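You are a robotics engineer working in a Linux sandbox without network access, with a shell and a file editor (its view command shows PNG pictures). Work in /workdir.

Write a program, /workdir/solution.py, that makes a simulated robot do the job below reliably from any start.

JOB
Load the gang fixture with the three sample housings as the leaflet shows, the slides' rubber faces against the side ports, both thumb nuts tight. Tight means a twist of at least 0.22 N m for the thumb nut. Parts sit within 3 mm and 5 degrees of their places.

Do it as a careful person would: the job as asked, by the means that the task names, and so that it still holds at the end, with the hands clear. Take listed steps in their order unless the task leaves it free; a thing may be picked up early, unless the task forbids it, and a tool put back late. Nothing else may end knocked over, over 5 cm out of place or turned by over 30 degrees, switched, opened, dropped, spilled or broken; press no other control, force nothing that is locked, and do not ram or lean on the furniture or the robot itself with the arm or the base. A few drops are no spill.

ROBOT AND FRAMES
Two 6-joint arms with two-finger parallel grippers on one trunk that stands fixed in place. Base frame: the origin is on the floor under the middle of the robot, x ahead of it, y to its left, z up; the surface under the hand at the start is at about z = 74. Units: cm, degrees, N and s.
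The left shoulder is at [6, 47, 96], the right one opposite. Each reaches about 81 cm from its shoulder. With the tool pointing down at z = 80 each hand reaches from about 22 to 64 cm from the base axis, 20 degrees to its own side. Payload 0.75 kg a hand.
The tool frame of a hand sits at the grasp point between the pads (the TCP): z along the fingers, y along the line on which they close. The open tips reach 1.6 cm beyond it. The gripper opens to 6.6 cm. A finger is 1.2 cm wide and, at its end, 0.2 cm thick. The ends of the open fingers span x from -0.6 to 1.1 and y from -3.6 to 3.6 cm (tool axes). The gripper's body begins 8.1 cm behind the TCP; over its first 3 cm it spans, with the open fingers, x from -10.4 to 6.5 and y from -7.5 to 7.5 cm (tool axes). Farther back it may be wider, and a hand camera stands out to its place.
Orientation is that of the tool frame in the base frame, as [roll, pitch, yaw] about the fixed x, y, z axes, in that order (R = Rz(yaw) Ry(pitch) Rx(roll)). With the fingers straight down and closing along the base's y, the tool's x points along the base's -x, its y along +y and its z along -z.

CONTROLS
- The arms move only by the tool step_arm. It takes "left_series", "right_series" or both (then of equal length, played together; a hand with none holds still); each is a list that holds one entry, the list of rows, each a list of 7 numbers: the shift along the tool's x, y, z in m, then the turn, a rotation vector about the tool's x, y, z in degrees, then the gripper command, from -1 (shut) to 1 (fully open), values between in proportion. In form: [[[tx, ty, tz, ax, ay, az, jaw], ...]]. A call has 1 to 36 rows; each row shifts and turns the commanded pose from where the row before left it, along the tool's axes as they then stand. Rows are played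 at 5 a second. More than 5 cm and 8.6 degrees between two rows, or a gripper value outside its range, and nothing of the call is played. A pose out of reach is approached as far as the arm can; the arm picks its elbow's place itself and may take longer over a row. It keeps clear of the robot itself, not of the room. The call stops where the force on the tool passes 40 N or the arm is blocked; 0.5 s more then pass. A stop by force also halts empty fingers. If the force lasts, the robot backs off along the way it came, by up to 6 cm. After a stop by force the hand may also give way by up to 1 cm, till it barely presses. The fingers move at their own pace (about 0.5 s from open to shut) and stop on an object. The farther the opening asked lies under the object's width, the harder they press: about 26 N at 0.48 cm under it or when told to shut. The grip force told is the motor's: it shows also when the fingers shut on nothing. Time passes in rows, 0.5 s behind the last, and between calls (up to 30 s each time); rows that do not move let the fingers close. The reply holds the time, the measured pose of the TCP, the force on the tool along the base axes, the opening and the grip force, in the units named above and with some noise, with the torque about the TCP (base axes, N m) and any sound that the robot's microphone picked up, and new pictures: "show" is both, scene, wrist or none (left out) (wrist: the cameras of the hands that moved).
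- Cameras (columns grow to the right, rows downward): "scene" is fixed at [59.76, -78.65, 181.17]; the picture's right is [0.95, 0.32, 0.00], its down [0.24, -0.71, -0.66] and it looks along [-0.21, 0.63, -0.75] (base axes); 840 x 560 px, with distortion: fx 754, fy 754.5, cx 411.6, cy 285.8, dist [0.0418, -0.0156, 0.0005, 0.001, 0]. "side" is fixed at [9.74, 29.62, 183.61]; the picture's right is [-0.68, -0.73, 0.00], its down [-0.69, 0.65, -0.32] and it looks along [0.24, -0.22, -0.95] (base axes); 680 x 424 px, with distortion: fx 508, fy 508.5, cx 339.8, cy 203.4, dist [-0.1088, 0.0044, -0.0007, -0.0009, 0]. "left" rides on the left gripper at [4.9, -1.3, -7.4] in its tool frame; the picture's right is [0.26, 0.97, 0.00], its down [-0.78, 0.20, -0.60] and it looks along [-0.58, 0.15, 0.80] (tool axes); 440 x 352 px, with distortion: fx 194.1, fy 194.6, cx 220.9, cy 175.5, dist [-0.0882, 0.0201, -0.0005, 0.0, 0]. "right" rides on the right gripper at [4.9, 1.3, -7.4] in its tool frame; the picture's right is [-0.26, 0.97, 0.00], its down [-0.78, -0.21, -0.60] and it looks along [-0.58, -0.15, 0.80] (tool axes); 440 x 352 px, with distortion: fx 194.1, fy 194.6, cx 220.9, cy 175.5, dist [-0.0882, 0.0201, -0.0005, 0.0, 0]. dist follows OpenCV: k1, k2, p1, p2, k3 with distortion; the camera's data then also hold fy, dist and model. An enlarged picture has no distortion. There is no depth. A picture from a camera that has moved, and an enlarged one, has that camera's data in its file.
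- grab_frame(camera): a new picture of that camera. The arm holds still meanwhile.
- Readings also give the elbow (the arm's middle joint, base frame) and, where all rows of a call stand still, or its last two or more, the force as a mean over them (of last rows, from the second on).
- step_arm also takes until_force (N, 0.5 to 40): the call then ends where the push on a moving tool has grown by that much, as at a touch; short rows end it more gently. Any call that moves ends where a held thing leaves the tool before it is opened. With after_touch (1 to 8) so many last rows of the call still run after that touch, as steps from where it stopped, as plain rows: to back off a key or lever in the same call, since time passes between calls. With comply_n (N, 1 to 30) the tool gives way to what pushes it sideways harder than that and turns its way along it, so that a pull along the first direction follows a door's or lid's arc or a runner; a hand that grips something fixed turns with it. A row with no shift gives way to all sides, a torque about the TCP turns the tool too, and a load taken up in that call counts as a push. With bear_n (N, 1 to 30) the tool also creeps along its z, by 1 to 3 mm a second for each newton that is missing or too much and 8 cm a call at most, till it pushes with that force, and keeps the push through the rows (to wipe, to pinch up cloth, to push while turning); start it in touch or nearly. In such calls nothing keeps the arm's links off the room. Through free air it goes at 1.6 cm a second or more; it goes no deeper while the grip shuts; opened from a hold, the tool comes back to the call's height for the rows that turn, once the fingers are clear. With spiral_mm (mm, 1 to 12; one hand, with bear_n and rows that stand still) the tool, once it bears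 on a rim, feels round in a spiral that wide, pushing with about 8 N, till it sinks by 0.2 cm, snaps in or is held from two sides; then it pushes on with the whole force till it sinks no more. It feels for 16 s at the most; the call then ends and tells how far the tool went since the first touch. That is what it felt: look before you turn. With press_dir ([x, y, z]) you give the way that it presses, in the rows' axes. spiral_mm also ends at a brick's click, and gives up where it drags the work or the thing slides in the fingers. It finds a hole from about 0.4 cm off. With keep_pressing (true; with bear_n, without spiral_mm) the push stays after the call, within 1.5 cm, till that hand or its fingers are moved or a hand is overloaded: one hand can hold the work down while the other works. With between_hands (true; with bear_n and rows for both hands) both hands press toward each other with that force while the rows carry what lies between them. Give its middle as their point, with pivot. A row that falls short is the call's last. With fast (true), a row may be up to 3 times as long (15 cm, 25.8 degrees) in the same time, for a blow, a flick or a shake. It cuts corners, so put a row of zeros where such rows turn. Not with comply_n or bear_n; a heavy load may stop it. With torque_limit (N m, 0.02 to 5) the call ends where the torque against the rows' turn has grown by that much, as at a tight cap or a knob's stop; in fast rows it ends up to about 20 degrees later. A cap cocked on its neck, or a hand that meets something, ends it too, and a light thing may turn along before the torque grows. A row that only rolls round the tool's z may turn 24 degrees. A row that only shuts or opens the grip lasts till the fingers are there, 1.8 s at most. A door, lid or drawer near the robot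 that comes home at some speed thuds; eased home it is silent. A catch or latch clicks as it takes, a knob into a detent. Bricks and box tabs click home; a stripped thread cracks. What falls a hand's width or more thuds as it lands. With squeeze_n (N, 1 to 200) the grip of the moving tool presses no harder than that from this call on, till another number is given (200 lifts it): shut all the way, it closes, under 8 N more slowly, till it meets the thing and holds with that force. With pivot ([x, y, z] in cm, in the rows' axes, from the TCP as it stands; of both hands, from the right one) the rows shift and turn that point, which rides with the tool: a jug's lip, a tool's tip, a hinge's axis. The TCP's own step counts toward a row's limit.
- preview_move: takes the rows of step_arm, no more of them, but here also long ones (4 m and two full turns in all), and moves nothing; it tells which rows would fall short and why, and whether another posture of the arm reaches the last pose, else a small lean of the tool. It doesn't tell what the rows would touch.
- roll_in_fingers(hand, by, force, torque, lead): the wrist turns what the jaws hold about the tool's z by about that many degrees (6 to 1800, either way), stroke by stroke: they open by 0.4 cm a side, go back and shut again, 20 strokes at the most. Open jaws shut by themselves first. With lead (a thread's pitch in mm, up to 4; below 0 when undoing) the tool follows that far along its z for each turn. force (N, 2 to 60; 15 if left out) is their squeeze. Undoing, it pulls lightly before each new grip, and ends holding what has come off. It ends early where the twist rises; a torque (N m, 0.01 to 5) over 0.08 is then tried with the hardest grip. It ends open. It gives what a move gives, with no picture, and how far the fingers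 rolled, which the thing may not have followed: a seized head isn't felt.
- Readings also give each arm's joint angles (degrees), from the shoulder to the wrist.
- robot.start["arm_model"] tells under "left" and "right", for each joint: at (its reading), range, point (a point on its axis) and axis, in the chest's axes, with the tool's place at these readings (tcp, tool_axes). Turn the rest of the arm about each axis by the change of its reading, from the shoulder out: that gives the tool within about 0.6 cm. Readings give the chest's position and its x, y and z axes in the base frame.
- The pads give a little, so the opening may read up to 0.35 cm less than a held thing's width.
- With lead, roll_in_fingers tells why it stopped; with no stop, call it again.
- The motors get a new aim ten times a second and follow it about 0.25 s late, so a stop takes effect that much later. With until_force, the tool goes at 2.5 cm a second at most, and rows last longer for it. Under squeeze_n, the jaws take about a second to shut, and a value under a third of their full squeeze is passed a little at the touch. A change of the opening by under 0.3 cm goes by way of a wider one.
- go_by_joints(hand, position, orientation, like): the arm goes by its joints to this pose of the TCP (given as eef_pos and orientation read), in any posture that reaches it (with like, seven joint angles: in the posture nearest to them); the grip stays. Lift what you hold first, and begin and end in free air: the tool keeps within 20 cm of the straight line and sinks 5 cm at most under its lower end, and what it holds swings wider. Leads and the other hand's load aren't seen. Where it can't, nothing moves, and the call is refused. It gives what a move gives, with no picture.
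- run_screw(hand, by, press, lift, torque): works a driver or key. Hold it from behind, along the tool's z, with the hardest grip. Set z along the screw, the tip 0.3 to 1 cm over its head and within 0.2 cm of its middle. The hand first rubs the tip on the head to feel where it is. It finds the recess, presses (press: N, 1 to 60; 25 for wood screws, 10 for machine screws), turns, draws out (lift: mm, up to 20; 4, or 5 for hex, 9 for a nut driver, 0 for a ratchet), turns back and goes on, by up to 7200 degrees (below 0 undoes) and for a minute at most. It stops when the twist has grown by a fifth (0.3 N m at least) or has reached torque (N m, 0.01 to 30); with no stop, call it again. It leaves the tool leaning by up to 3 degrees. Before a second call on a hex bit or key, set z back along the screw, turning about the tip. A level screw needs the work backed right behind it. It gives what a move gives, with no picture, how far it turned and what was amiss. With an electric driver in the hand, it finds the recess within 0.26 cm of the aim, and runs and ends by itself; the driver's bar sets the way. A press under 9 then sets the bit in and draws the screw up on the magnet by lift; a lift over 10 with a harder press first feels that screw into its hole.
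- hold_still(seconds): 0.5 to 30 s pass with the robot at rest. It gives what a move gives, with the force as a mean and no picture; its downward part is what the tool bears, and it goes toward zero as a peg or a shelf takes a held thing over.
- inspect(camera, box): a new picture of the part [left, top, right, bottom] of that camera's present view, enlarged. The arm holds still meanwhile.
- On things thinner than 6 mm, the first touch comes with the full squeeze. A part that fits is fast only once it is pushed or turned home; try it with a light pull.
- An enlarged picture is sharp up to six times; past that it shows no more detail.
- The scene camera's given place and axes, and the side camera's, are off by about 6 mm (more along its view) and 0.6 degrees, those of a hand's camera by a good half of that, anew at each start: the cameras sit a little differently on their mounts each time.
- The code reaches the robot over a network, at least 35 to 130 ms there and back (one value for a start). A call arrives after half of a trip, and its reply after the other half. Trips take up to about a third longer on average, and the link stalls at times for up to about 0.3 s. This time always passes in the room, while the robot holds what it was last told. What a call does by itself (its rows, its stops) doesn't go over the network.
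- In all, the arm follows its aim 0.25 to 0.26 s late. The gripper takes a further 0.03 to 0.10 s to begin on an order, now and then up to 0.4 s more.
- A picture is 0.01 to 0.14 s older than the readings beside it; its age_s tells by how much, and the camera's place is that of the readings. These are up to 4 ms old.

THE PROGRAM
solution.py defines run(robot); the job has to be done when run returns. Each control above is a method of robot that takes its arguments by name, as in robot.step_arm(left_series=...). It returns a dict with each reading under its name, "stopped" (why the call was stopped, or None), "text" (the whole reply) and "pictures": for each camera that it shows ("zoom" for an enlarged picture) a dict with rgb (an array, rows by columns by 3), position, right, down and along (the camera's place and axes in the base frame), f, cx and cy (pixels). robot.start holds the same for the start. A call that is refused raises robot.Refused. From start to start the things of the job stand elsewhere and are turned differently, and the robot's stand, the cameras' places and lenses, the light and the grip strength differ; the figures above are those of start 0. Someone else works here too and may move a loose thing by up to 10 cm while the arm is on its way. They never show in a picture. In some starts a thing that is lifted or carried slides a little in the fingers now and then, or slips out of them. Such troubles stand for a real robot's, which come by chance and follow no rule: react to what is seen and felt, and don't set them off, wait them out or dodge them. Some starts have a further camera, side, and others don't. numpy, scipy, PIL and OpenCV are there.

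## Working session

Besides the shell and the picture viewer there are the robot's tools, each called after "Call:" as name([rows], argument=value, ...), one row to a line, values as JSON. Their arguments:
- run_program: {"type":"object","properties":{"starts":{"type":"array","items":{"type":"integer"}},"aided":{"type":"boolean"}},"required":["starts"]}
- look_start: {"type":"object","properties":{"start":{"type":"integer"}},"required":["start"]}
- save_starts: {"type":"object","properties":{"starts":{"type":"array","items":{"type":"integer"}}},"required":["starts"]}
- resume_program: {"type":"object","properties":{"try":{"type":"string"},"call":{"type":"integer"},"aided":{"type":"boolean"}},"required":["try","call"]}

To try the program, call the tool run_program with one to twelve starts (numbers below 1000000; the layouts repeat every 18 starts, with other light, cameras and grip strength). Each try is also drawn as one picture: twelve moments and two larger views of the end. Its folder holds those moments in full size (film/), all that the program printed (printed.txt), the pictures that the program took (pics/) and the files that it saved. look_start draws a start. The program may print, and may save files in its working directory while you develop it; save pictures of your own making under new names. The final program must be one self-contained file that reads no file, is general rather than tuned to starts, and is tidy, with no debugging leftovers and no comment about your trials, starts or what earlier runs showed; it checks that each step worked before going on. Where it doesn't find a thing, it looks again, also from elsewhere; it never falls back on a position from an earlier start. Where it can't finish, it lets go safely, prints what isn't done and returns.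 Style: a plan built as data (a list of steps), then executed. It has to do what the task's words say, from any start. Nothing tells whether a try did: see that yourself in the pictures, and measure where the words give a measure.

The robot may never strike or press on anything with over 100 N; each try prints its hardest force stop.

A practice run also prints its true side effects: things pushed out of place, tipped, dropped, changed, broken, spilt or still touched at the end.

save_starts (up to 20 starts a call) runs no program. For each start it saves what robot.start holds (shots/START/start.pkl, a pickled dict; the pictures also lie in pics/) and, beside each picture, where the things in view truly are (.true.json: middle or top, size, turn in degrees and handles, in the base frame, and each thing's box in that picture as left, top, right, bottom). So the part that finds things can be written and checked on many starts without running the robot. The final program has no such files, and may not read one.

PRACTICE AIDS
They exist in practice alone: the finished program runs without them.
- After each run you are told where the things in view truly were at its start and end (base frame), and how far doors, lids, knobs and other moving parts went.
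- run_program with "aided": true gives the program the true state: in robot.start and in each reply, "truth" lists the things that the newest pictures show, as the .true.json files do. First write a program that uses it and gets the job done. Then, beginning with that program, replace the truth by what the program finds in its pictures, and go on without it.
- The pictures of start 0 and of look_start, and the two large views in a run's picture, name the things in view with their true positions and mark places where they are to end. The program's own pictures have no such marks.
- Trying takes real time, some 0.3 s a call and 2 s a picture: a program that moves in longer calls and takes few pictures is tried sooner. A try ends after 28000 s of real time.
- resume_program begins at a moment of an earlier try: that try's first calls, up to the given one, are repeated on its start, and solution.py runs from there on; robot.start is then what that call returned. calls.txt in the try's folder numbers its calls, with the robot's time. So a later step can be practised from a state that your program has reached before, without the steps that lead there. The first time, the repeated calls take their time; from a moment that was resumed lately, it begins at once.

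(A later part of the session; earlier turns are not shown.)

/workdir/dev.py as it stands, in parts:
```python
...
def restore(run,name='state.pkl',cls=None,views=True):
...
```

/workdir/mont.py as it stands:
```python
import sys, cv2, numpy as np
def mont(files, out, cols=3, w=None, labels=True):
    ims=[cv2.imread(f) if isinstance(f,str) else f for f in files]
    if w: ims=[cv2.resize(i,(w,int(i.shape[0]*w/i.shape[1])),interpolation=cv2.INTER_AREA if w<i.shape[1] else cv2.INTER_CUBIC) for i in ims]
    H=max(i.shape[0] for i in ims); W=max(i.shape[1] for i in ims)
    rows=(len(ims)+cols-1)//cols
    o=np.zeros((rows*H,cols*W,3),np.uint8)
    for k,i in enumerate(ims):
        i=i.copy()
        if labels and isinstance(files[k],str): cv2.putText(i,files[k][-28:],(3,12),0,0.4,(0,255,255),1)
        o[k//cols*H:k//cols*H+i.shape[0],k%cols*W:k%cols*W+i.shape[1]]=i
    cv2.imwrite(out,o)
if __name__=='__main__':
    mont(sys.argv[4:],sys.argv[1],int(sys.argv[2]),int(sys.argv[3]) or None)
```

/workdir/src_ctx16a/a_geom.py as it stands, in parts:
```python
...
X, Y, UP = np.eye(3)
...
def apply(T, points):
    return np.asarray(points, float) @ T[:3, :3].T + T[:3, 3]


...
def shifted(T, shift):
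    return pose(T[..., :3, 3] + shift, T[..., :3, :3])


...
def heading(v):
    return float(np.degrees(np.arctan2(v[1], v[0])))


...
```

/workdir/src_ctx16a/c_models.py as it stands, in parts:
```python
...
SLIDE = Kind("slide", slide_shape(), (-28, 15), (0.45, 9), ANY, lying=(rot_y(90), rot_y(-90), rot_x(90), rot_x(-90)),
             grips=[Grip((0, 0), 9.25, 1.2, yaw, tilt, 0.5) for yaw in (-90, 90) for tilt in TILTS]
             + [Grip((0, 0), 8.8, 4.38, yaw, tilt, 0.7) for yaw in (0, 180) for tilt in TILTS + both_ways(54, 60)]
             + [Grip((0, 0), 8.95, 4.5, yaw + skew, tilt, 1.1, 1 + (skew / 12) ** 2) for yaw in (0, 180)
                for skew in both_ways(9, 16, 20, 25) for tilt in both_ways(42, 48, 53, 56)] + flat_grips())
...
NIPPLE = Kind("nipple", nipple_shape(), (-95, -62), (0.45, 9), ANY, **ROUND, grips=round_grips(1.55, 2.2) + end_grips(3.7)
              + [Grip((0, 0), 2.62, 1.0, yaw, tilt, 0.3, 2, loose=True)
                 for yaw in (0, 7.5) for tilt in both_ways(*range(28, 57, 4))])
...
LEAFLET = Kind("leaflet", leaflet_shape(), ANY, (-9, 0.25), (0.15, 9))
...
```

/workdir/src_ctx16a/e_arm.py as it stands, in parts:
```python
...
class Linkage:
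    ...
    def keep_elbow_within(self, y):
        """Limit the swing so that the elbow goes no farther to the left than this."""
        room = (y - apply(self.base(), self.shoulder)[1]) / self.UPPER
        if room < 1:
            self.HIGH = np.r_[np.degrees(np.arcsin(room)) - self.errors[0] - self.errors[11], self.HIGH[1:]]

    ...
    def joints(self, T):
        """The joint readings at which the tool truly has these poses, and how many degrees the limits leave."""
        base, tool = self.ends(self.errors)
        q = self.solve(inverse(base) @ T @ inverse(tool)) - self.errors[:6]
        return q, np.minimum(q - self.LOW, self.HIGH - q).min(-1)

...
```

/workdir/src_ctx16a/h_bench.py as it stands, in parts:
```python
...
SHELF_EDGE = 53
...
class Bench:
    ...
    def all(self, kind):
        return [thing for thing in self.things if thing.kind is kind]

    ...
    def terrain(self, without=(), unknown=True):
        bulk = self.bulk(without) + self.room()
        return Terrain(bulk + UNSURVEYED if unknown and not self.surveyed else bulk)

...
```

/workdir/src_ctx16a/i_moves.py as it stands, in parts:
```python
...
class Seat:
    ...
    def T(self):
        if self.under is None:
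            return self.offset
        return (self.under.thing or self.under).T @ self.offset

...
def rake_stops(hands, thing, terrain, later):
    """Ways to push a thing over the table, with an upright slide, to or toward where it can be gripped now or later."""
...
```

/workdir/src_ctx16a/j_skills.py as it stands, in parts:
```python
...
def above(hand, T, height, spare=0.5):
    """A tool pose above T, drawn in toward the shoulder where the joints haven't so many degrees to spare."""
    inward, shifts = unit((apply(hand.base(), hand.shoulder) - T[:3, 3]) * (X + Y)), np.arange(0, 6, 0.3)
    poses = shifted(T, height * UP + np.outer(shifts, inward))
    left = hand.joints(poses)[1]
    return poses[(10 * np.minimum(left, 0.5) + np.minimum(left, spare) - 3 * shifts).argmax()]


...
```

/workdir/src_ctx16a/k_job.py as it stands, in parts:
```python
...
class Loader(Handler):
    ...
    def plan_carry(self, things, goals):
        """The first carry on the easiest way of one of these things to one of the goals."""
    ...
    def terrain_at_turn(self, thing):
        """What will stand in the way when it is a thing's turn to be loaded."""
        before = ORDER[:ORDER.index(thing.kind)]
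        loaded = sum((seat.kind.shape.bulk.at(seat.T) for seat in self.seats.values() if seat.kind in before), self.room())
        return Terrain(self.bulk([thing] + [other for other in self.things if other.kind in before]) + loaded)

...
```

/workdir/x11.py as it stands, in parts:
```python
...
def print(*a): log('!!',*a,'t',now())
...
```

```bash
cd /workdir && sed -n '/STEP 4/,$p' runs/047_start23/log.txt | grep -v "candidate\|judge" | cut -c1-180 | head -120
```

```text
STEP 4 fetch sleeve nipple t 158.9 cpu 38.46 MB 277
   carry right slide [ -0.81 -24.67   0.43] to None [10.98 -5.56  1.52] sweep [  2.03 -11.52   0.  ] tilt 48 yaw 180 w 1.2 cost 37.61 t 158.9
      look 25 slide 0 [-0.06  0.24  0.09  0.   -0.1   0.31] 0.81 143 1.38
      line up [-0.09 -0.05  0.04]
      width 1.13 1.2 [-0.08 -0.07  0.05]
      hover higher 2 True
      look 26 slide 0 [-0.07 -0.04  0.    0.18 -0.02  0.74] 0.85 184 5.31
      look 26 slide 1 [-0.06 -0.02 -0.01  0.31  0.24  1.48] 0.77 170 3.32
      short 2.58 9.0
      short 2.6 14.5
      TRUTH slide centre [10.4 -6.  13. ] believed [10.   -6.39 14.13] foot 7.4 yaw -161.0 tilt 9
      TRUTH slide centre [  8.7 -23.9   5.9] believed [10.   -6.39 14.13] foot 0.6 yaw -86.0 tilt 0
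      TRUTH slide centre [  3.9 -24.2   5.9] believed [10.   -6.39 14.13] foot 0.6 yaw -86.0 tilt 0
!! fetch: the right hand has met something t 202.7
   carry right slide [ 9.84 -6.38  8.83] to None [-11.5  12.5   0. ] sweep None tilt 48 yaw 180 w 1.2 cost 13.37 t 204.9
      look 27 slide 0 [-0.14 -0.14 -0.15 -0.12 -0.14  0.44] 0.58 123 3.52
      look 27 slide 1 [-0.03 -0.01 -0.01 -8.14  5.39  0.4 ] 0.79 169 0.37
      TRUTH slide centre [-13.8  10.8   6.5] believed [-13.82  10.94   6.32] foot 0.9 yaw -120.0 tilt 13
      TRUTH slide centre [  3.9 -24.2   5.9] believed [-13.82  10.94   6.32] foot 0.6 yaw -86.0 tilt 0
      TRUTH slide centre [  8.7 -23.9   5.9] believed [-13.82  10.94   6.32] foot 0.6 yaw -86.0 tilt 0
!! fetch: the slide has slid in the fingers t 210.6
   carry right slide [-14.51   9.9    1.17] to None [-13.   12.5   0. ] sweep None tilt 58 yaw 179 w 1.2 cost 15.39 t 216.3
      look 28 slide 0 [ 0.    0.    0.11  0.03 -0.16 -0.02] 0.85 173 0.76
      look 28 slide 1 [ 0.16  0.12 -0.08 -2.81  3.4  -0.1 ] 0.86 168 0.61
      line up [-0.17  0.3   0.22]
      set down [-0.19  0.08  0.05]
      look 29 slide 0 [ 0.12 -0.02 -0.07  0.03  0.02 -0.58] 0.83 138 0.62
      TRUTH slide centre [-13.   12.4   5.3] believed [-12.88  12.48   5.23] foot 0.0 yaw -136.0 tilt 0
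   search nipple 8
   guesses nipple [0.87, 0.0, 0.0, 0.92]
   guesses nipple [1.2]
   found [ 0.    0.    1.   12.18 -7.89  0.  ]
      TRUTH nipple centre [11.9 -7.9  1.8] believed [12.18 -7.89  1.85] foot 0.0 yaw -106.0 tilt 0
      TRUTH nipple centre [-17.2 -22.6   1.8] believed [12.18 -7.89  1.85] foot 0.0 yaw -20.0 tilt 0
      TRUTH nipple centre [ -8.4 -35.1   1.8] believed [12.18 -7.89  1.85] foot 0.0 yaw 99.0 tilt 0
   carry right slide [  3.94 -24.33   0.47] to None [13.98 -6.17  0.7 ] sweep [ -2.03 -11.52   0.  ] tilt 53 yaw -99 w 4.5 cost 43.19 t 243.1
      look 33 slide 0 [ 0.12  0.08  0.02 -0.02  0.06 -0.56] 0.85 243 0.38
      line up [-0.01 -0.05  0.01]
      width 4.46 4.5 [0.02 0.01 0.05]
      look 34 slide 0 [-0.17 -0.27 -0.02 -0.16  0.26 -0.08] 0.21 58 5.15
      look 34 slide 1 [ -0.11  -0.16   0.33 -10.99   4.99   0.29] 0.32 94 4.59
      TRUTH slide centre [14.6 -4.7 12.3] believed [12.58 -6.91 11.18] foot 8.1 yaw -39.0 tilt 44
      TRUTH slide centre [  8.7 -23.9   5.9] believed [12.58 -6.91 11.18] foot 0.6 yaw -86.0 tilt 0
      TRUTH slide centre [-13.   12.4   5.3] believed [12.58 -6.91 11.18] foot 0.0 yaw -136.0 tilt 0
!! fetch: the slide is not seen in the fingers t 283.8
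   carry right slide [12.55 -6.97  5.88] to None [-11.5 -10.    0. ] sweep None tilt 53 yaw -99 w 4.5 cost 14.77 t 286.9
      look 35 slide 0 [-0.01 -0.   -0.   -0.04 -0.    0.01] 0.15 40 0.01
      look 35 slide 1 [ -0.51   0.27  -0.13  -9.02 -20.06  -0.9 ] 0.29 28 1.52
      short 0.43 3.7
      line up [-0.01  0.04 -0.13]
      set down [0.09 0.23 0.07]
      look 36 slide 0 [ 0.32  0.19  0.02 -0.05  0.01  0.12] 0.15 50 1.6
      look 36 slide 1 [0.49 0.8  0.06 0.07 0.08 5.46] 0.21 68 2.35
      TRUTH slide centre [-12.3 -11.4   1.9] believed [-11.5 -10.    5.3] foot 1.1 yaw -143.0 tilt 91
      TRUTH slide centre [-13.   12.4   5.3] believed [-11.5 -10.    5.3] foot 0.0 yaw -136.0 tilt 0
      TRUTH slide centre [  8.7 -23.9   5.9] believed [-11.5 -10.    5.3] foot 0.6 yaw -86.0 tilt 0
!! fetch: a slide is not where it was t 312.0
   search slide 8
   guesses slide [1.06]
   found [ -0.6    0.8    0.    -9.26 -15.61   1.35]
   rubber [ 0.   -0.94  0.   -0.94] [ 0.  -0.   1.  -0.6  0.8  0. ]
      TRUTH slide centre [-12.3 -11.4   1.9] believed [-12.42 -11.36   1.35] foot 1.1 yaw -143.0 tilt 91
      TRUTH slide centre [-13.   12.4   5.3] believed [-12.42 -11.36   1.35] foot 0.0 yaw -136.0 tilt 0
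      TRUTH slide centre [  8.7 -23.9   5.9] believed [-12.42 -11.36   1.35] foot 0.6 yaw -86.0 tilt 0
   search nipple 8
   guesses nipple [1.1]
   guesses nipple [1.21]
   found [ 0.    0.    1.   11.93 -7.94  0.  ]
      TRUTH nipple centre [11.9 -7.9  1.8] believed [11.93 -7.94  1.85] foot 0.0 yaw -106.0 tilt 0
      TRUTH nipple centre [-17.2 -22.6   1.8] believed [11.93 -7.94  1.85] foot 0.0 yaw -20.0 tilt 0
      TRUTH nipple centre [ -8.4 -35.1   1.8] believed [11.93 -7.94  1.85] foot 0.0 yaw 99.0 tilt 0
   carry right slide [  8.76 -23.86   0.38] to None [12.35 -5.58  0.7 ] sweep [ -0.  -11.7   0. ] tilt 53 yaw 70 w 4.5 cost 41.74 t 333.2
      look 42 slide 0 [ 0.16 -0.02  0.18  0.01 -0.04 -0.15] 0.81 287 2.46
      line up [-0.04  0.13  0.32]
      line up [ 0.05 -0.14  0.12]
      width 4.45 4.5 [ 0.07 -0.13  0.12]
      look 43 slide 0 [ 0.04  0.13 -0.08 -0.21 -0.99  0.4 ] 0.74 262 4.29
      look 43 slide 1 [-0.    0.03 -0.07  1.15 -1.75 -0.57] 0.81 290 1.0
      line up [0.17 0.12 0.45]
      short 0.61 3.5
      short 1.33 5.3
      line up [0.85 0.64 2.8 ]
      line up [0.41 0.21 0.56]
      short 0.66 3.6
      short 1.26 5.6
      line up [-0.05  0.12  0.2 ]
      TRUTH slide centre [12.7 -6.2 10. ] believed [11.3  -6.57 11.51] foot 4.6 yaw -10.0 tilt 2
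      TRUTH slide centre [-12.3 -11.4   1.9] believed [11.3  -6.57 11.51] foot 1.1 yaw -143.0 tilt 91
      TRUTH slide centre [-13.   12.4   5.3] believed [11.3  -6.57 11.51] foot 0.0 yaw -136.0 tilt 0
!! fetch: the right arm was stopped: stopped in row 4 (right hand): the force on the tool passed its limit at 40 N (the readings are from after the stop); the commanded pose is now
!! fetch: the right arm was stopped: stopped in row 2 (right hand): the force on the tool passed its limit at 40 N (the readings are from after the stop); the commanded pose is now
      astray [ 32.1   66.43  13.27  32.31  47.11 -36.9 ] [ 32.04  66.03  16.94  34.31  44.51 -39.6 ] [-0.08  1.72 -5.31 -1.09  1.75  1.5 ] t: 393.9
left_eef_pos: [41.56, 37.58, 105.26]
left_orientation: [-179.9, 0.8, -179.7]
left_contact_force: [2.9, -1.7, 1.8]
left_ft_torque: [0.07, 0.1, 0.1]
left_width: 6.61
left_grip_force: 0.1
left_joint angles: [14.9, 1.1, 0.0, 90.2, -0.1, 88.0, 15.2]
left_elbow: [12.42, 45.22, 126.19]
right_eef_pos: [65.37, -0.52, 98.13]
right_orientation: [179.7, 60.9, -121.6]
right_contact_force: [-6.9, -2.7, 3.6]
right_ft_torque: [-0.08, 0.14, -0.03]
right_width: 4.45
right_grip_force: 21.8
right_joint angles: [32.1, 66.5, 0.0, 13.3, 32.3, 47.1, -36.9]
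right_elbow: [31.21, -30.95, 102.43]
right joints al
!! fetch: the right arm has not got to where it was sent t 393.9
   carry right slide [11.49 -6.57  6.22] to None [-13.   -2.5   0. ] sweep None tilt 53 yaw 70 w 4.5 cost 16.58 t 396.0
      TRUTH slide centre [11.5 -7.7 14.4] believed [11.3  -6.57 11.51] foot 9.1 yaw -11.0 tilt 2
      TRUTH slide centre [-12.3 -11.4   1.9] believed [11.3  -6.57 11.51] foot 1.1 yaw -143.0 tilt 91
      TRUTH slide centre [-13.   12.4   5.3] believed [11.3  -6.57 11.51] foot 0.0 yaw -136.0 tilt 0
!! fetch: the right arm was stopped: stopped in row 2 (right hand): the force on the tool passed its limit at 40 N (the readings are from after the stop); the commanded pose is now
   carry right slide [11.49 -6.57  6.22] to None [-13.   -2.5   0. ] sweep None tilt 53 yaw 70 w 4.5 cost 16.58 t 403.1
      TRUTH slide centre [ 9.1 -9.5 13.9] believed [11.3  -6.57 11.51] foot 8.3 yaw -11.0 tilt 11
      TRUTH slide centre [-12.3 -11.4   1.9] believed [11.3  -6.57 11.51] foot 1.1 yaw -143.0 tilt 91
      TRUTH slide centre [-13.   12.4   5.3] believed [11.3  -6.57 11.51] foot 0.0 yaw -136.0 tilt 0
!! fetch: the right arm was stopped: stopped in row 5 (right hand): the force on the tool passed its limit at 40 N (the readings are from after the stop); the commanded pose is now
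```

View /workdir/runs/047_start23/film.png

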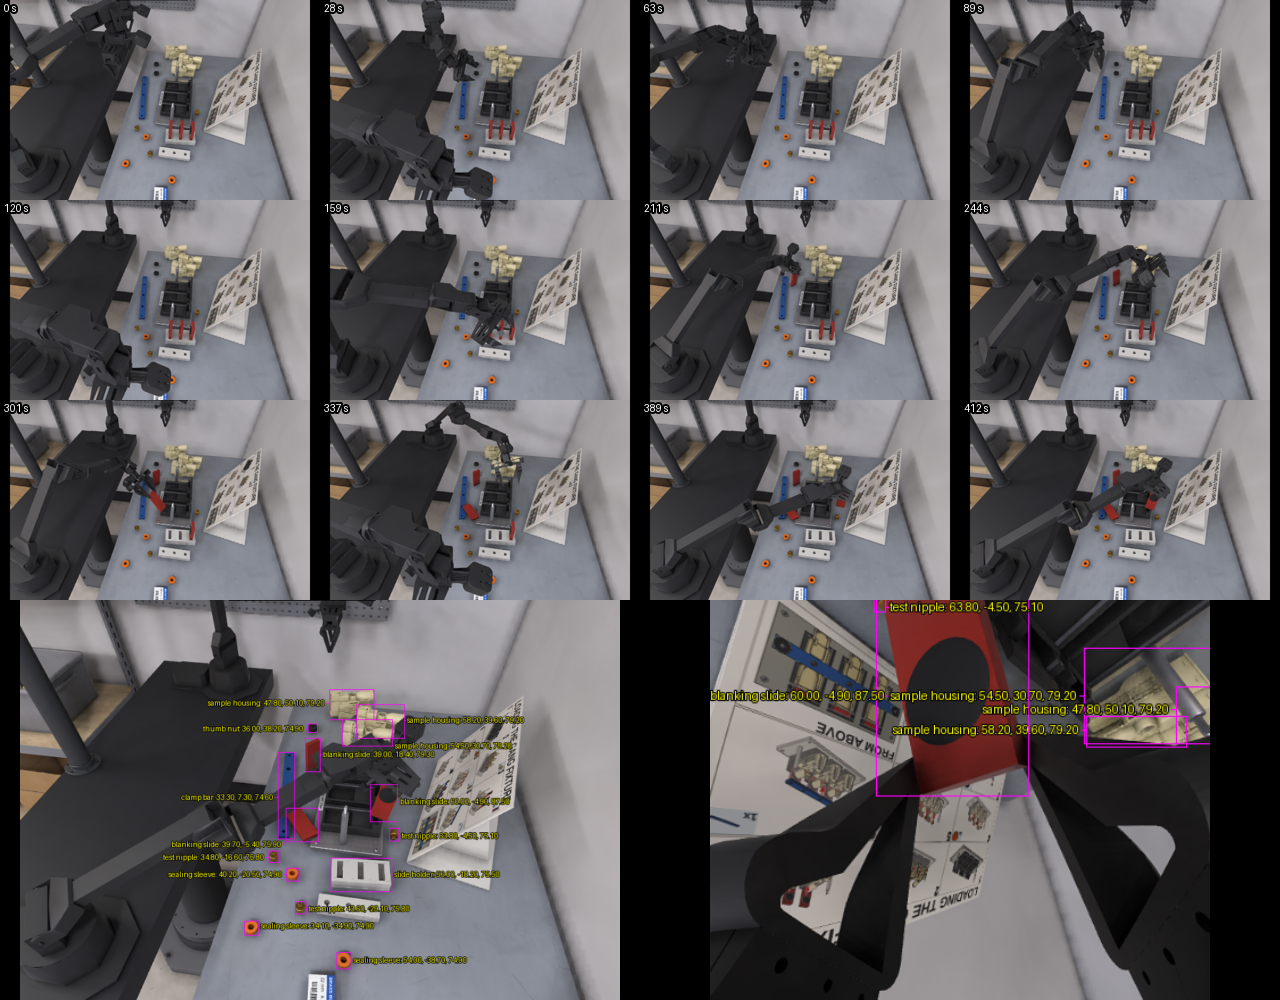

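```bash
cd /workdir && for s in 95 41; do echo == $s; sed -n '/STEP 4/,/STEP 5/p' runs/047_start$s/log.txt | grep -v "candidate\|judge\|TRUTH slide\|guesses" | cut -c1-170 | head -70; done; sed -n 1,34p src/e_arm.py | head -5; sed -n 84,234p src/e_arm.py
```

```text
== 95
STEP 4 fetch sleeve nipple t 0.0 cpu 0.71 MB 103
   carry right slide [ -0.99 -24.72   0.47] to None [11.07 -5.91  1.59] sweep [  2.03 -11.52   0.  ] tilt 48 yaw 180 w 1.2 cost 39.43 t 0.0
      look 0 slide 0 [ 0.11  0.04  0.08  0.01  0.11 -0.33] 0.81 222 0.82
      line up [0.02 0.06 0.05]
      width 1.16 1.2 [0.04 0.04 0.07]
      hover higher 2 True
      look 1 slide 0 [-0.01 -0.04  0.04 -0.28 -0.16  0.34] 0.88 205 0.66
      look 1 slide 1 [ 0.03 -0.03  0.03 -0.45  0.51  0.3 ] 0.9 207 5.73
      short 2.56 15.5
!! fetch: the right hand has met something t 38.9
   carry right slide [ 9.61 -6.52  8.66] to None [-11.5   9.5   0. ] sweep None tilt 48 yaw 180 w 1.2 cost 13.35 t 41.0
      look 2 slide 0 [-0.04 -0.11  0.19 -0.1  -0.39  0.69] 0.55 131 3.55
      look 2 slide 1 [-0.11 -0.28  0.29 -7.64  2.1   0.55] 0.88 193 1.77
!! fetch: the slide has slid in the fingers t 46.4
   carry right slide [-13.02   7.29   1.32] to None [-13.   12.5   0. ] sweep None tilt 56 yaw 179 w 1.2 cost 14.94 t 52.0
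      look 3 slide 0 [ 0.    0.   -0.02 -0.14 -0.    0.01] 0.89 190 0.11
      look 3 slide 1 [ 0.04  0.02 -0.04 -0.48  0.46 -0.04] 0.9 191 0.46
      line up [0.13 0.07 0.11]
      set down [-0.02 -0.08 -0.3 ]
      set down [-0.13 -0.37 -0.3 ]
      set down [-0.23 -0.49 -0.28]
      look 4 slide 0 [0.04 0.33 0.03 0.12 0.13 1.28] 0.81 213 2.21
   search nipple 8
   found [ 0.    0.    1.   11.96 -8.22  0.  ]
      TRUTH nipple centre [11.9 -7.9  1.8] believed [11.96 -8.22  1.85] foot 0.0 yaw -106.0 tilt 0
      TRUTH nipple centre [-17.2 -22.6   1.8] believed [11.96 -8.22  1.85] foot 0.0 yaw -20.0 tilt 0
      TRUTH nipple centre [ -8.4 -35.1   1.8] believed [11.96 -8.22  1.85] foot 0.0 yaw 99.0 tilt 0
   carry right slide [  3.88 -24.47   0.6 ] to None [11.14 -5.97  1.59] sweep [  2.03 -11.52   0.  ] tilt 48 yaw 180 w 1.2 cost 40.83 t 80.6
      look 8 slide 0 [-0.    0.02 -0.03 -0.    0.19  1.56] 0.84 236 1.26
      line up [-0.12  0.11 -0.13]
      width 1.16 1.2 [-0.14  0.09 -0.13]
      hover higher 2 True
      look 9 slide 0 [-0.   -0.03  0.03  0.37  0.18  0.47] 0.9 208 4.58
      look 9 slide 1 [ 0.03 -0.02  0.02  0.56 -0.14  1.03] 0.89 207 2.28
      line up [-0.09  0.06  0.22]
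      sweep [-0.12 -0.05 -0.2 ]
      sweep [-0.03 -0.26 -0.14]
      sweep [ 0.07  0.08 -0.06]
   carry right slide [ 9.65 -6.48  8.98] to None [-11.5   3.5   0. ] sweep None tilt 48 yaw 180 w 1.2 cost 13.52 t 131.3
      look 10 slide 0 [ 0.   -0.04 -0.27  0.05  0.05  0.62] 0.92 212 6.17
      look 10 slide 1 [ 0.01  0.04 -0.3  -0.41  0.16  0.99] 0.93 215 2.2
      line up [-0.25 -0.11 -0.16]
      set down [-0.13 -0.12 -0.09]
      look 11 slide 0 [ 0.18  0.19  0.   -0.02  0.1   0.15] 0.86 251 0.94
   search nipple 8
   found [  0.36  -0.93   0.    13.22 -16.73   1.1 ]
      TRUTH nipple centre [ 13.8 -18.2   1.1] believed [ 13.89 -18.46   1.1 ] foot -0.4 yaw -159.0 tilt 90
      TRUTH nipple centre [ -8.4 -35.1   1.8] believed [ 13.89 -18.46   1.1 ] foot 0.0 yaw 99.0 tilt 0
      TRUTH nipple centre [-17.2 -22.6   1.8] believed [ 13.89 -18.46   1.1 ] foot 0.0 yaw -20.0 tilt 0
   carry right slide [-11.33   3.69   0.  ] to None [ 11.69 -16.05   1.6 ] sweep [  5.03 -13.81   0.  ] tilt 30 yaw 180 w 1.2 cost 18.85 t 163.9
      look 15 slide 0 [-0.05 -0.04 -0.12 -0.07 -0.24  0.23] 0.84 230 2.04
      line up [ 0.01 -0.    0.02]
      width 1.15 1.2 [ 0.   -0.03  0.02]
      look 16 slide 0 [ 0.04 -0.02  0.04 -0.15 -0.24  0.49] 0.86 172 0.93
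      look 16 slide 1 [ 0.08 -0.01  0.01 -0.2  -0.06  0.58] 0.86 172 2.33
      short 0.23 -2.7
      short 0.19 -2.8
      line up [ 0.1  -0.04 -0.05]
      short 0.18 1.6
      sweep [ 0.3  -0.25  0.09]
      sweep [ 0.17 -0.1  -0.06]
      sweep [ 0.17 -0.05  0.07]
   carry right slide [ 11.73 -16.02   7.59] to None [-11.5  -1.    0. ] sweep None tilt 30 yaw 180 w 1.2 cost 10.96 t 210.4
      look 17 slide 0 [ 0.01  0.01 -0.    0.08 -0.07  0.12] 0.8 160 0.1
      look 17 slide 1 [-0.03 -0.11  0.01  0.83 -0.27  0.16] 0.89 177 0.83
      line up [-0.08 -0.06 -0.05]
      set down [-0.    0.03  0.01]
      look 18 slide 0 [ 0.15 -0.13 -0.01 -0.02 -0.09 -0.08] 0.81 226 0.57
   search nipple 8
   search nipple 14
== 41
STEP 4 fetch sleeve nipple t 0.0 cpu 0.62 MB 103
   carry right slide [  3.92 -24.3    0.56] to None [11.   -5.65  1.52] sweep [  2.03 -11.52   0.  ] tilt 48 yaw 180 w 1.2 cost 38.33 t 0.0
      look 0 slide 0 [-0.04  0.13  0.02  0.02  0.16  1.08] 0.8 226 0.94
      short 0.32 1.9
      short 0.36 1.4
      line up [ 0.13  0.02 -0.15]
      width 1.14 1.2 [ 0.1   0.02 -0.15]
      hover higher 2 True
      look 1 slide 0 [-0.11 -0.04  0.03 -0.06  0.04  0.53] 0.75 168 2.35
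      look 1 slide 1 [-0.23 -0.05  0.09  0.32 -1.83  0.77] 0.79 180 1.97
      line up [-0.36  0.59  0.68]
      line up [-0.04  0.1   0.33]
      sweep [ 0.48 -0.42  0.23]
      sweep [0.21 0.17 0.34]
      sweep [ 0.05 -0.11 -0.2 ]
   carry right slide [10.07 -5.99  8.92] to None [-11.5  12.5   0. ] sweep None tilt 48 yaw 180 w 1.2 cost 13.36 t 59.4
      look 2 slide 0 [-0.03 -0.07  0.09  0.    0.17  0.64] 0.84 194 4.32
      look 2 slide 1 [ 0.04  0.03 -0.05 -1.59  1.52  0.94] 0.88 205 1.2
      short 0.26 1.2
      line up [-0.01 -0.09  0.17]
      set down [-0.08  0.08 -0.36]
      set down [-0.23 -0.1  -0.18]
      set down [-0.29 -0.24 -0.11]
      look 3 slide 0 [ 0.17 -0.01 -0.15 -0.1  -0.06 -0.58] 0.94 248 2.14
   search nipple 8
   found [  0.    -1.     0.    14.04 -16.78   1.1 ]
      TRUTH nipple centre [ 14.  -18.7   1.1] believed [ 14.04 -18.63   1.1 ] foot -0.2 yaw -180.0 tilt 90
      TRUTH nipple centre [ -8.4 -35.1   1.8] believed [ 14.04 -18.63   1.1 ] foot 0.0 yaw 99.0 tilt 0
      TRUTH nipple centre [-17.2 -22.6   1.8] believed [ 14.04 -18.63   1.1 ] foot 0.0 yaw -20.0 tilt 0
STEP 5 fetch nut t 89.9 cpu 22.44 MB 370


# ---------------------------------------------------------------- the arms

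class Trouble(Exception):
    count = 1 + int(max(norm(twist[:3]) / 4.9, norm(twist[3:]) / (23 if rolls else 8.4)))
    return [twisted(start, twist * k / count, start[:3, 3]) for k in range(1, count)] + [end]


class Arm(Linkage):
    """Moves one arm. Friction gives most joints a dead band, which the aim has to cross before they follow."""

    OPEN = 6.6
    COARSE = np.array([0.16, 0.3, 0.45, 0, 0, 0.35])
    MOST_SAG = np.array([1, 3, 5.5, 1.2, 2.7, 1.5])
    ENDS = np.array([[-173, -100, 15, -173, -100, -173], [173, 68.5, 175, 173, 124, 173]])

    def __init__(self, robot, side):
        super().__init__(side)
        self.robot, self.opening = robot, self.OPEN
        self.sag, self.slack = np.array([0, -0.6, -0.3, 0, 0, 0]), np.zeros(6)
        self.take(robot.start)
        self.lose_step()

    def take(self, reply):
        """Joint readings, sharpened by the finer reading of the tool's place."""
        angles = np.delete(reply[self.side + "_joint angles"], 2) * [self.sign, 1, 1, self.sign, 1, self.sign]
        places = self.read_pose(angles + np.vstack([np.zeros(6), 0.01 * np.eye(6)]))[:, :3, 3]
        J = (places[1:] - places[0]).T / 0.01
        self.q = angles + J.T @ np.linalg.solve(J @ J.T + 0.02 * np.eye(3), reply[self.side + "_eef_pos"] - places[0])
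        self.reply, self.width, self.upthrust = reply, reply[self.side + "_width"], reply[self.side + "_contact_force"][2]

    @property
    def tool(self):
        return self.true_pose(self.q)

    def bands(self, q):
        reach = norm((self.read_pose(q)[:3, 3] - self.shoulder)[:2])
        return np.array([0.26, 0.0135 * reach, 0.36, 0.03, 0.03, 0.2])

    def play(self, aims, **options):
        """Send the aim through these joint readings. A row that the arm falls short of ends the call."""
        aims, poses, jaw = np.clip(aims, *self.ENDS), [self.command], float(np.clip(self.opening / 3.3 - 1, -1, 1))
        for T in self.read_pose(aims):
            poses += row_ends(poses[-1], T)
        steps = inverse(poses[:-1]) @ poses[1:]
        rows = [[*np.r_[step[:3, 3] / 100, turn_of(step[:3, :3])].round(8).tolist(), jaw] for step in steps]
        for first in range(0, len(rows), 36):
            self.take(self.robot.step_arm(**{self.side + "_series": [rows[first:first + 36]]}, **options))
            self.aim, self.command = aims[-1], poses[:first + 37][-1]
            if self.reply["stopped"]:
                self.lose_step()
                raise Trouble(f"the {self.side} arm was stopped: {self.reply['stopped']}")
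            if "out of reach" in self.reply["text"]:
                log("!! OUT OF REACH", self.q, aims[-1], self.sag, self.reply["text"].split("out of reach")[1].split("\n")[0])
                self.lose_step()
                self.command = self.read_pose(self.aim)
                break
        if abs(self.q + self.sag - aims[-1]).max() > 7:
            log("      astray", self.q, aims[-1], self.sag, self.reply["text"][:600])
            self.lose_step()
            raise Trouble(f"the {self.side} arm has not got to where it was sent")

    def lose_step(self):
        """Note that the robot has changed its aim by itself, to about where the arm is."""
        self.aim, self.slack = self.q + self.sag, np.zeros(6)
        self.command, self.in_step = self.read_pose(self.q), False

    def synchronise(self):
        """Set the robot's own aim to a known pose; in free air only."""
        self.aim, self.slack = np.clip(self.q + self.sag, self.LOW, self.HIGH), np.zeros(6)
        self.command = self.read_pose(self.aim)
        angles = Rotation.from_matrix(self.command[:3, :3]).as_euler("xyz", degrees=True)
        self.take(self.robot.go_by_joints(hand=self.side, position=self.command[:3, 3].tolist(), orientation=angles.tolist(),
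                                          like=list(self.reply[self.side + "_joint angles"])))
        self.in_step = True

    def paced(self, way, pace):
        """Joint readings along the way, at most pace cm apart, with a gentle start and end."""
        way = np.asarray(way)
        dense = np.vstack([np.linspace(a, b, 12, endpoint=False) for a, b in zip(way, way[1:])] + [way[-1]])
        poses = self.read_pose(dense)
        turns = np.linalg.norm(np.diff(poses[:, :3, :3], axis=0), axis=(1, 2)) * np.degrees(0.5 ** 0.5)
        rows = np.maximum(np.linalg.norm(np.diff(poses[:, :3, 3], axis=0), axis=1) / pace, turns / min(6.5, 4 * pace))
        rows = np.r_[0, np.cumsum(rows + 1e-9)]
        count = int(rows[-1] + 1) + 2 * (rows[-1] > 0.8)
        speeds = np.minimum(np.minimum(np.arange(count) + 1, count - np.arange(count)) / 2, 1)
        return np.stack([np.interp(np.cumsum(speeds) / speeds.sum() * rows[-1], rows, joint) for joint in dense.T], 1)

    def follow(self, way, pace=3.0, free=True, **options):
        """Move the joints themselves, not only their aim, through these readings."""
        way = np.array([self.q, *way])
        moving = np.ptp(way, axis=0) > 0
        aims, last = [], self.q
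        for q in self.paced(way, pace):
            self.slack, last = np.clip(self.slack + (q - last) / 0.15, -1, 1), q
            aims.append(np.where(moving, q + self.sag + self.slack * self.bands(q), self.aim))
        self.play(aims, **options)
        if free:
            self.sag = np.clip(self.sag + 0.65 * moving * np.clip(way[-1] - self.q, -0.8, 0.8), -self.MOST_SAG, self.MOST_SAG)

    def in_reach(self, T, tip):
        """The pose T, leaned about the tip by the little that may be needed to reach it."""
        point = apply(T, tip)
        axis = unit(np.cross(T[:3, 2], point - apply(self.base(), self.shoulder)))
        leans = np.arange(0, 4, 0.2)
        poses = np.array([twisted(T, np.r_[0, 0, 0, lean * axis], point) for lean in leans])
        return poses[(np.minimum(self.joints(poses)[1], 0.5) - 0.5 * leans).argmax()]

    def glide(self, T, tip, pace=1.0, **options):
        """Take a point of the tool straight to where it lies in pose T.

        Sticky joints that have little to do are left as they are, and the wrist makes up for them.
        """
        start = self.tool
        twist = twist_between(start, self.in_reach(T, tip), apply(start, tip))
        shares = np.linspace(0, 1, 2 + int(norm(twist[:3])))[1:]
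        poses = np.array([twisted(start, share * twist, apply(start, tip)) for share in shares])
        way, spare = self.joints(poses)
        if spare[-1] < -3:
            raise Trouble(f"the {self.side} arm does not reach that far")
        still = abs(way - self.q).max(0) < self.COARSE
        way[:, still] = self.q[still]
        for q, goal in zip(way, poses):
            places = (self.true_pose(q + np.vstack([np.zeros(6), 0.1 * np.eye(6)[3:5]])) @ np.r_[tip, 1])[:, :2]
            J = (places[1:] - places[0]).T / 0.1
            q[3:5] += J.T @ np.linalg.solve(J @ J.T + 0.002 * np.eye(2), apply(goal, tip)[:2] - places[0])
        self.follow(way, pace, **options)

    def miss(self, T, tip):
        return apply(T, tip) - apply(self.tool, tip)

    def sink(self, T, tip):
        """Glide down to a pose, and go on where the joints stop short of it."""
        for _ in range(3):
            self.glide(T, tip, 0.7)
            short = -self.miss(T, tip)[2]
            if short < 0.17:
                break
            log("      short", short, self.upthrust)
            if short > 0.6 and self.upthrust > 12:
                self.relax()
                raise Trouble(f"the {self.side} hand has met something")

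    def relax(self, press=0.0):
        """Take back the aim, so that the hand presses on nothing, or just as if it had so much farther to sink."""
        self.slack, aim = np.zeros(6), self.q + self.sag + [0, press, 0, 0, 0, 0]
        self.play([(self.aim + aim) / 2, aim])

    def roll(self, angle, rows, **options):
        """Turn the last joint alone to this reading."""
        self.play(np.linspace(self.aim, np.r_[self.aim[:5], angle], rows + 1)[1:], **options)

    def set_opening(self, width):
        self.opening = width
        self.play([self.aim])
```

```bash
cd /workdir && cat src/g_plan.py; sed -n 14,84p src/e_arm.py; grep -n "def fixture_shape" -A26 src/c_models.py
```

```text
# ---------------------------------------------------------------- planning

class Terrain:
    """Height maps of all that stands in the way, widened by about 0.1, 0.7 and 1.9 cm."""

    CELL, LOW, SIZE = 0.2, np.array([-60.0, -66.0]), np.array([520, 690])

    def __init__(self, bulk):
        heights = np.zeros(self.SIZE, np.float32)
        for planes, middle, radius in zip(bulk.planes, bulk.middles, bulk.radii):
            (i, j), (k, m) = self.cells(middle - radius - 0.3), self.cells(middle + radius + 0.3) + 1
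            x, y = (self.LOW[axis] + self.CELL * np.arange(*span) for axis, span in enumerate(((i, k), (j, m))))
            top, bottom = np.full((k - i, m - j), np.inf), np.full((k - i, m - j), -np.inf)
            for a, b, c, d in np.unique(planes, axis=0):
                level = (0.1 * np.hypot(a, b) - a * x[:, None] - b * y - d) / (c + 1e-9)
                top, bottom = (np.minimum(top, level), bottom) if c + 1e-9 > 0 else (top, np.maximum(bottom, level))
            heights[i:k, j:m] = np.maximum(heights[i:k, j:m], np.where(top > bottom, top, 0))
        disc = (np.hypot(*np.mgrid[-3:4, -3:4]) < 3.3).astype(np.uint8)
        self.maps = [heights, cv2.dilate(heights, disc), cv2.dilate(heights, disc, iterations=3)]

    def cells(self, points):
        return np.clip((points[..., :2] - self.LOW) / self.CELL + 0.5, 0, self.SIZE - 1).astype(int)

    def heights(self, points):
        return self.maps[0][tuple(np.moveaxis(self.cells(points), -1, 0))]

    def gaps(self, poses, points, *widenings):
        """For each widening, how high the points are above the terrain at each pose."""
        if poses.size * len(points) > 1e7:
            return np.concatenate([self.gaps(part, points, *widenings) for part in np.array_split(poses, 2)], 1)
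        points = apply_each(poses, points)
        cells = self.cells(points) @ [self.SIZE[1], 1]
        return [(points[..., 2] - self.maps[k].ravel()[cells]).min(-1) for k in widenings]

    def crowding(self, tools, shape):
        """A cost for how near the gripper comes to things at these poses; infinite where it touches."""
        costs = np.full(len(tools), np.inf)
        free = self.gaps(tools, shape.corners, 0)[0] > -0.02
        tips, near_tips = self.gaps(tools[free], shape.tips, 0, 1)
        body, near_body = self.gaps(tools[free], shape.body, 1, 2)
        closeness = 0.5 * (near_tips < -0.02) + np.clip(1.5 - near_body, 0, 1.5)
        costs[free] = np.where((tips > -0.02) & (body > 0.45), closeness, np.inf)
        return costs


def grip_costs(hand, kind, grips, poses, rises, terrain):
    """How hard it is to have a thing in the hand at these poses, by pose, symmetry and grip."""
    tools = np.array(poses)[:, None, None] @ kind.symmetries[:, None] @ np.array([grip.T for grip in grips])
    costs, widths = np.full(tools.shape[:3], np.inf), np.array([round(grip.width + PLAY, 1) for grip in grips])
    upright = tools[..., 2, 2] < -0.45
    costs[upright] = reach_costs(hand, tools[upright], np.array(rises)[np.nonzero(upright)[0], None])
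    for width in set(widths):
        chosen = np.isfinite(costs) & (widths == width)
        costs[chosen] += terrain.crowding(tools[chosen], gripper(hand.sign, width))
    return costs + [grip.cost / 2 for grip in grips]


def reach_costs(hand, tools, rise):
    """How hard it is for the arm to come straight down to these tool poses."""
    q, spare = hand.joints(tools)
    spare = np.minimum(spare, hand.joints(shifted(tools, rise * UP))[1])
    tilt = np.degrees(np.arccos(np.clip(-tools[..., 2, 2], -1, 1)))
    costs = (tilt / 30) ** 2 + 2.5 * np.exp(-np.maximum(spare, 0) / 7) + (q[..., 3] / 70) ** 2 + (q[..., 5] / 150) ** 2
    return np.where(spare > 0, costs, np.inf)


def free_places(kind, rest, terrain, count):
    """Some poses in which a thing could be set down on the table for a while."""
    yaws = np.arange(0, 360 / len(kind.symmetries) if rest[2, 2] ** 2 > 0.9 else 360, 15)
    spots = grid([[-22, -40], [12, 41]], 1.5)
    poses = pose(spots[:, None], rot_z(yaws)).reshape(-1, 4, 4) @ rest
    outline = thinned(apply(inverse(rest), apply(rest, kind.surface) * [1, 1, 0]), 1.5)
    order = np.random.default_rng(0).exponential(size=len(poses)) * (1 + (poses[:, 1, 3] / 15) ** 2)
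    poses = poses[np.argsort(order)[:30 * count]]
    free = (terrain.gaps(poses, outline, 2)[0] > -0.05) & (apply_each(poses, outline)[..., 0].min(1) > TABLE_EDGE + 1.5)
    return poses[free][:count]


def find_route(hand, goal, terrain):
    """A way in joint space to the goal that arches over all that stands between."""
    start, points = hand.q, hand.outline()
    share = np.linspace(0, 1, 13 + int(abs(goal - start).max() / 1.5))[:, None]
    line, arch = start + (goal - start) * share ** 2 * (3 - 2 * share), 4 * share * (1 - share)
    lifts = np.outer([2, 5, 9, 14, 20, 28, 38], [0, -1, 0, 0, 1, 0])
    detours = np.random.default_rng(0).normal([0, -25, 20, 0, 5, 0], [20, 15, 20, 15, 20, 30], (60, 6))
    for bends in (lifts, detours):
        ways = np.clip(line + arch * bends[:, None], np.minimum(hand.LOW, line), np.maximum(hand.HIGH, line))
        tight, wide = terrain.gaps(hand.true_pose(ways), points, 0, 2)
        free = (tight >= np.minimum(0.5, tight[:, [0, -1]].min(1, keepdims=True) - 0.05)).all(1)
        costs = (np.clip(2.5 - wide, 0, 2.5) * arch[:, 0]).mean(1) * 150 + np.linalg.norm(bends, axis=1)
        if free.any():
            return ways[np.where(free, costs, np.inf).argmin()][1:]
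    raise Trouble(f"no free way for the {hand.side} arm")
    """An arm's kinematics. The joints are: swing, shoulder, elbow, forearm roll, wrist pitch, tool roll.

    `stand` is the pose of the robot's base frame. The readings are off from the truth; `errors` holds the
    present estimate of that: six joint offsets, a twist of the arm's base and a twist of its tool.
    """

    UPPER, FORE, HAND, CRANK = 30.594, 30.0, 19.97, 11.31
    LOW = np.array([-120, -1, 22, -150, 16, -170])
    HIGH = np.array([120, 67, 150, 150, 120, 170])
    DOUBT = np.r_[[2.5] * 6, 4, 4, 0.6, 0.3, 0.3, 3, [0.12] * 3, [0.4] * 3]

    def __init__(self, side):
        self.side, self.sign = side, (-1 if side == "left" else 1)
        self.shoulder = np.array([6.0, -47.0 * self.sign, 96.0])
        self.stand = pose([-50, -8, -74])
        self.errors, self.doubt = np.zeros(18), np.diag(self.DOUBT ** 2)

    def read_pose(self, q):
        """The tool pose that the robot reads at these joint readings."""
        q = np.moveaxis(q, -1, 0)
        swing = rot_z(q[0])
        upper, fore = swing @ rot_y(q[1] + self.CRANK), swing @ rot_y(q[1] + q[2])
        R = fore @ rot_z(q[3]) @ rot_y(q[4]) @ rot_z(q[5])
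        return pose(self.shoulder + (self.UPPER * upper + self.FORE * fore + self.HAND * R)[..., 2], R)

    def solve(self, T):
        wrist = T[..., :3, 3] - self.HAND * T[..., :3, 2] - self.shoulder
        span = np.linalg.norm(wrist, axis=-1)
        bend = np.arccos(np.clip((span ** 2 - self.UPPER ** 2 - self.FORE ** 2) / (2 * self.UPPER * self.FORE), -1, 1))
        lean = np.arccos(wrist[..., 2] / span) - np.arctan2(np.sin(bend), self.UPPER / self.FORE + np.cos(bend))
        swing, lean, bend = np.degrees([np.arctan2(wrist[..., 1], wrist[..., 0]), lean, bend])
        M = rot_y(-lean - bend) @ rot_z(-swing) @ T[..., :3, :3]
        hand = np.degrees([np.arctan2(M[..., 1, 2], M[..., 0, 2]), np.arccos(np.clip(M[..., 2, 2], -1, 1)),
                           np.arctan2(M[..., 2, 1], -M[..., 2, 0])])
        return np.stack([swing, lean - self.CRANK, bend + self.CRANK, *hand], -1)

    def ends(self, errors):
        return self.stand @ twisted(pose(), errors[6:12], self.shoulder), twisted(pose(), errors[12:], np.zeros(3))

    def base(self):
        return shifted(self.stand, self.errors[6:9])

    def keep_elbow_within(self, y):
        """Limit the swing so that the elbow goes no farther to the left than this."""
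        room = (y - apply(self.base(), self.shoulder)[1]) / self.UPPER
        if room < 1:
            self.HIGH = np.r_[np.degrees(np.arcsin(room)) - self.errors[0] - self.errors[11], self.HIGH[1:]]

    def true_pose(self, q, errors=None):
        errors = self.errors if errors is None else errors
        base, tool = self.ends(errors)
        return base @ self.read_pose(q + errors[:6]) @ tool

    def joints(self, T):
        """The joint readings at which the tool truly has these poses, and how many degrees the limits leave."""
        base, tool = self.ends(self.errors)
        q = self.solve(inverse(base) @ T @ inverse(tool)) - self.errors[:6]
        return q, np.minimum(q - self.LOW, self.HIGH - q).min(-1)

    def slopes(self, q, centre):
        """How each of the errors twists the tool about the centre."""
        D = np.array([self.true_pose(q, self.errors + 0.01 * e) for e in np.eye(18)]) @ inverse(self.true_pose(q))
        twists = np.concatenate([(D @ np.r_[centre, 1])[..., :3] - centre, np.degrees(D[..., [2, 0, 1], [1, 2, 0]])], -1)
        return np.moveaxis(twists, 0, -1) / 0.01


def row_ends(start, end):
    """The poses by which rows lead from start to end: as a rule just the end, more where a row cannot go so far."""
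    twist = twist_between(start, end, start[:3, 3])
    rolls = norm(twist[:3]) + norm(np.cross(twist[3:], start[:3, 2])) < 1e-4
    count = 1 + int(max(norm(twist[:3]) / 4.9, norm(twist[3:]) / (23 if rolls else 8.4)))
14:def fixture_shape():
15-    """Origin under the plate's middle; the slots lie toward +x."""
16-    s, h = Shape(), PLATE
17-    s.box((-9, 9), (-18, 18), (h - 1.2, h))
18-    s.outline([[-8.79, -5.53, h], [-7.46, -5.53, h], [-7.46, 5.53, h], [-8.79, 5.53, h]])
19-    for x, y, _ in box_corners((-7.5, 7.5), (-16.5, 16.5), (0,)):
20-        s.ring([x, y, h + 0.03], 0.43)
21-    for y in STUDS:
22-        s.lathe([PORT_X, y, h], [(0.8, 0), (0.8, 10.98), (0.4, 10.98), (0.4, 13.13), (0.28, 13.28)], rings=(1, 4))
23-    for y in NESTS:
24-        for k in (-1, 1):
25-            wall = (3.61, 0), (3.61, 2.55), (2.99, 2.55), (2.72, 2.26), (2.72, 0)
26-            s.prism([[-7.14, y + k * a, h + b] for a, b in wall], 12.82 * X)
27-            guide = (3.61, 0), (3.61, 4.75), (2.53, 4.75), (2.26, 4.39), (2.26, 0)
28-            s.prism([[5.99, y + k * a, h + b] for a, b in guide], 1.28 * X)
29-        for half, wall in ((2.72, ((-7.14, 0), (-7.14, 1.62), (-6.58, 1.62), (-6.27, 1.26), (-6.27, 0))),
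30-                           (3.61, ((5.68, 0), (5.68, 2.84), (5.95, 3.39), (5.99, 3.39), (5.99, 0))),
31-                           (3.61, ((8.09, 0), (8.09, 6.53), (7.58, 6.53), (7.27, 6.04), (7.27, 0)))):
32-            s.prism([[a, y - half, h + b] for a, b in wall], 2 * half * Y)
33-        s.box((-6.27, 5.68), (y - 2.72, y + 2.72), (h, FLOOR), edges=False)
34-        s.box((0.68, 5.68), (y - 2.72, y + 2.72), (h, h + 2.13), edges=False)
35-        s.line([0.68, y - 2.72, h + 2.13], [0.68, y + 2.72, h + 2.13])
36-    return s
37-
38-
39-def port_shape():
40-    """The top port of a housing, in the housing's frame."""
```

```bash
cd /workdir && cat > t86.py <<'E'
from dev import *
for run in ('047_start23','047_start95','047_start41'):
    b=restore(run,'step4.pkl',Loader,views=False); b.surveyed=True
    for h in b.hands: h.q=h.rest.copy(); h.keep_elbow_within(SHELF_EDGE-5.5)
    n=max(b.all(NIPPLE),key=lambda t:t.T[0,3])
    goals=rake_stops(b.hands,n,b.terrain([n]),b.terrain_at_turn(n))
    c=b.plan_carry(b.all(SLIDE),goals); h=c.hand
    print(run,n.T[:3,3],len(goals),c.target[:3,3],heading(c.target[:,0]),c.cost,c.stop.onward,'leaflet',b.all(LEAFLET)[0].T[:3,3],heading(b.all(LEAFLET)[0].T[:,0]))
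    tool=c.target@c.grip.settled.T
    for up in (0,3.3,5,6.5,8,10):
        q,sp=h.joints(shifted(tool,up*UP)); print('  ',up,q,round(sp,1),above(h,tool,up)[:3,3]-tool[:3,3],above(h,tool,up,11)[:3,3]-tool[:3,3])
    print('  wall gap',apply(c.target,SLIDE.shape.corners)[:,0].min()-8.09)
E
python3 t86.py
```

```text
047_start23 [11.8  -7.81  0.16] 900 [10.98 -5.56  1.52] -70.00000000000003 37.611489645447705 28.80978149833616 leaflet [20.03  2.01  0.04] -14.31429014973433
   0 [ 43.79  62.4   36.04 -24.93  37.63  40.69] 4.6 [0. 0. 0.] [-1.37 -1.16  0.  ]
   3.3 [ 43.77  60.59  33.26 -22.51  41.66  37.44] 6.4 [0.  0.  3.3] [-0.69 -0.58  3.3 ]
   5 [ 43.76  60.13  30.93 -21.27  44.17  35.69] 6.9 [0. 0. 5.] [-0.69 -0.58  5.  ]
   6.5 [ 43.75  60.1   28.12 -20.17  46.74  34.05] 6.1 [0.  0.  6.5] [-0.46 -0.39  6.5 ]
   8 [ 43.74  60.66  24.15 -19.02  49.86  32.25] 2.1 [0. 0. 8.] [-0.69 -0.58  8.  ]
   10 [ 43.73  65.25  11.13 -16.85  57.66  28.4 ] -10.9 [-0.46 -0.39 10.  ] [-0.92 -0.78 10.  ]
  wall gap 0.6298594631606527
047_start95 [11.88 -8.16  0.  ] 900 [11.07 -5.91  1.59] -70.00000000000003 39.43028362483696 30.709479310466524 leaflet [20.14  1.98  0.1 ] -14.183927343013927
   0 [ 43.5   63.07  34.61 -23.27  37.9   38.81] 3.9 [0. 0. 0.] [-1.38 -1.15  0.  ]
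   3.3 [ 43.49  61.34  31.7  -20.97  42.05  35.73] 5.7 [0.  0.  3.3] [-0.92 -0.77  3.3 ]
   5 [ 43.49  60.97  29.19 -19.78  44.68  34.04] 6.0 [0. 0. 5.] [-0.69 -0.58  5.  ]
   6.5 [ 43.48  61.11  26.06 -18.7   47.43  32.43] 4.1 [0.  0.  6.5] [-0.69 -0.58  6.5 ]
   8 [ 43.48  62.07  21.28 -17.53  50.96  30.57] -0.7 [-0.23 -0.19  8.  ] [-0.69 -0.58  8.  ]
   10 [ 43.47  65.1   11.42 -15.89  57.34  27.64] -10.6 [-0.46 -0.38 10.  ] [-1.15 -0.96 10.  ]
  wall gap 0.7138845822835798
047_start41 [11.81 -7.9   0.  ] 900 [11.   -5.65  1.52] -70.00000000000003 38.327635153496104 29.5703265906877 leaflet [20.06  1.99  0.07] -14.450708047704916
   0 [ 43.62  62.18  36.56 -24.61  36.9   40.43] 4.8 [0. 0. 0.] [-1.15 -0.97  0.  ]
   3.3 [ 43.6   60.3   33.93 -22.18  40.88  37.2 ] 6.7 [0.  0.  3.3] [-0.69 -0.58  3.3 ]
   5 [ 43.58  59.77  31.72 -20.94  43.34  35.48] 7.2 [0. 0. 5.] [-0.69 -0.58  5.  ]
   6.5 [ 43.57  59.65  29.09 -19.84  45.84  33.89] 7.1 [0.  0.  6.5] [-0.46 -0.39  6.5 ]
   8 [ 43.56  60.02  25.49 -18.73  48.8   32.18] 3.5 [0. 0. 8.] [-0.46 -0.39  8.  ]
   10 [ 43.55  62.64  16.46 -16.95  54.74  29.17] -5.5 [-0.23 -0.19 10.  ] [-0.92 -0.77 10.  ]
  wall gap 0.6422002227845276
```

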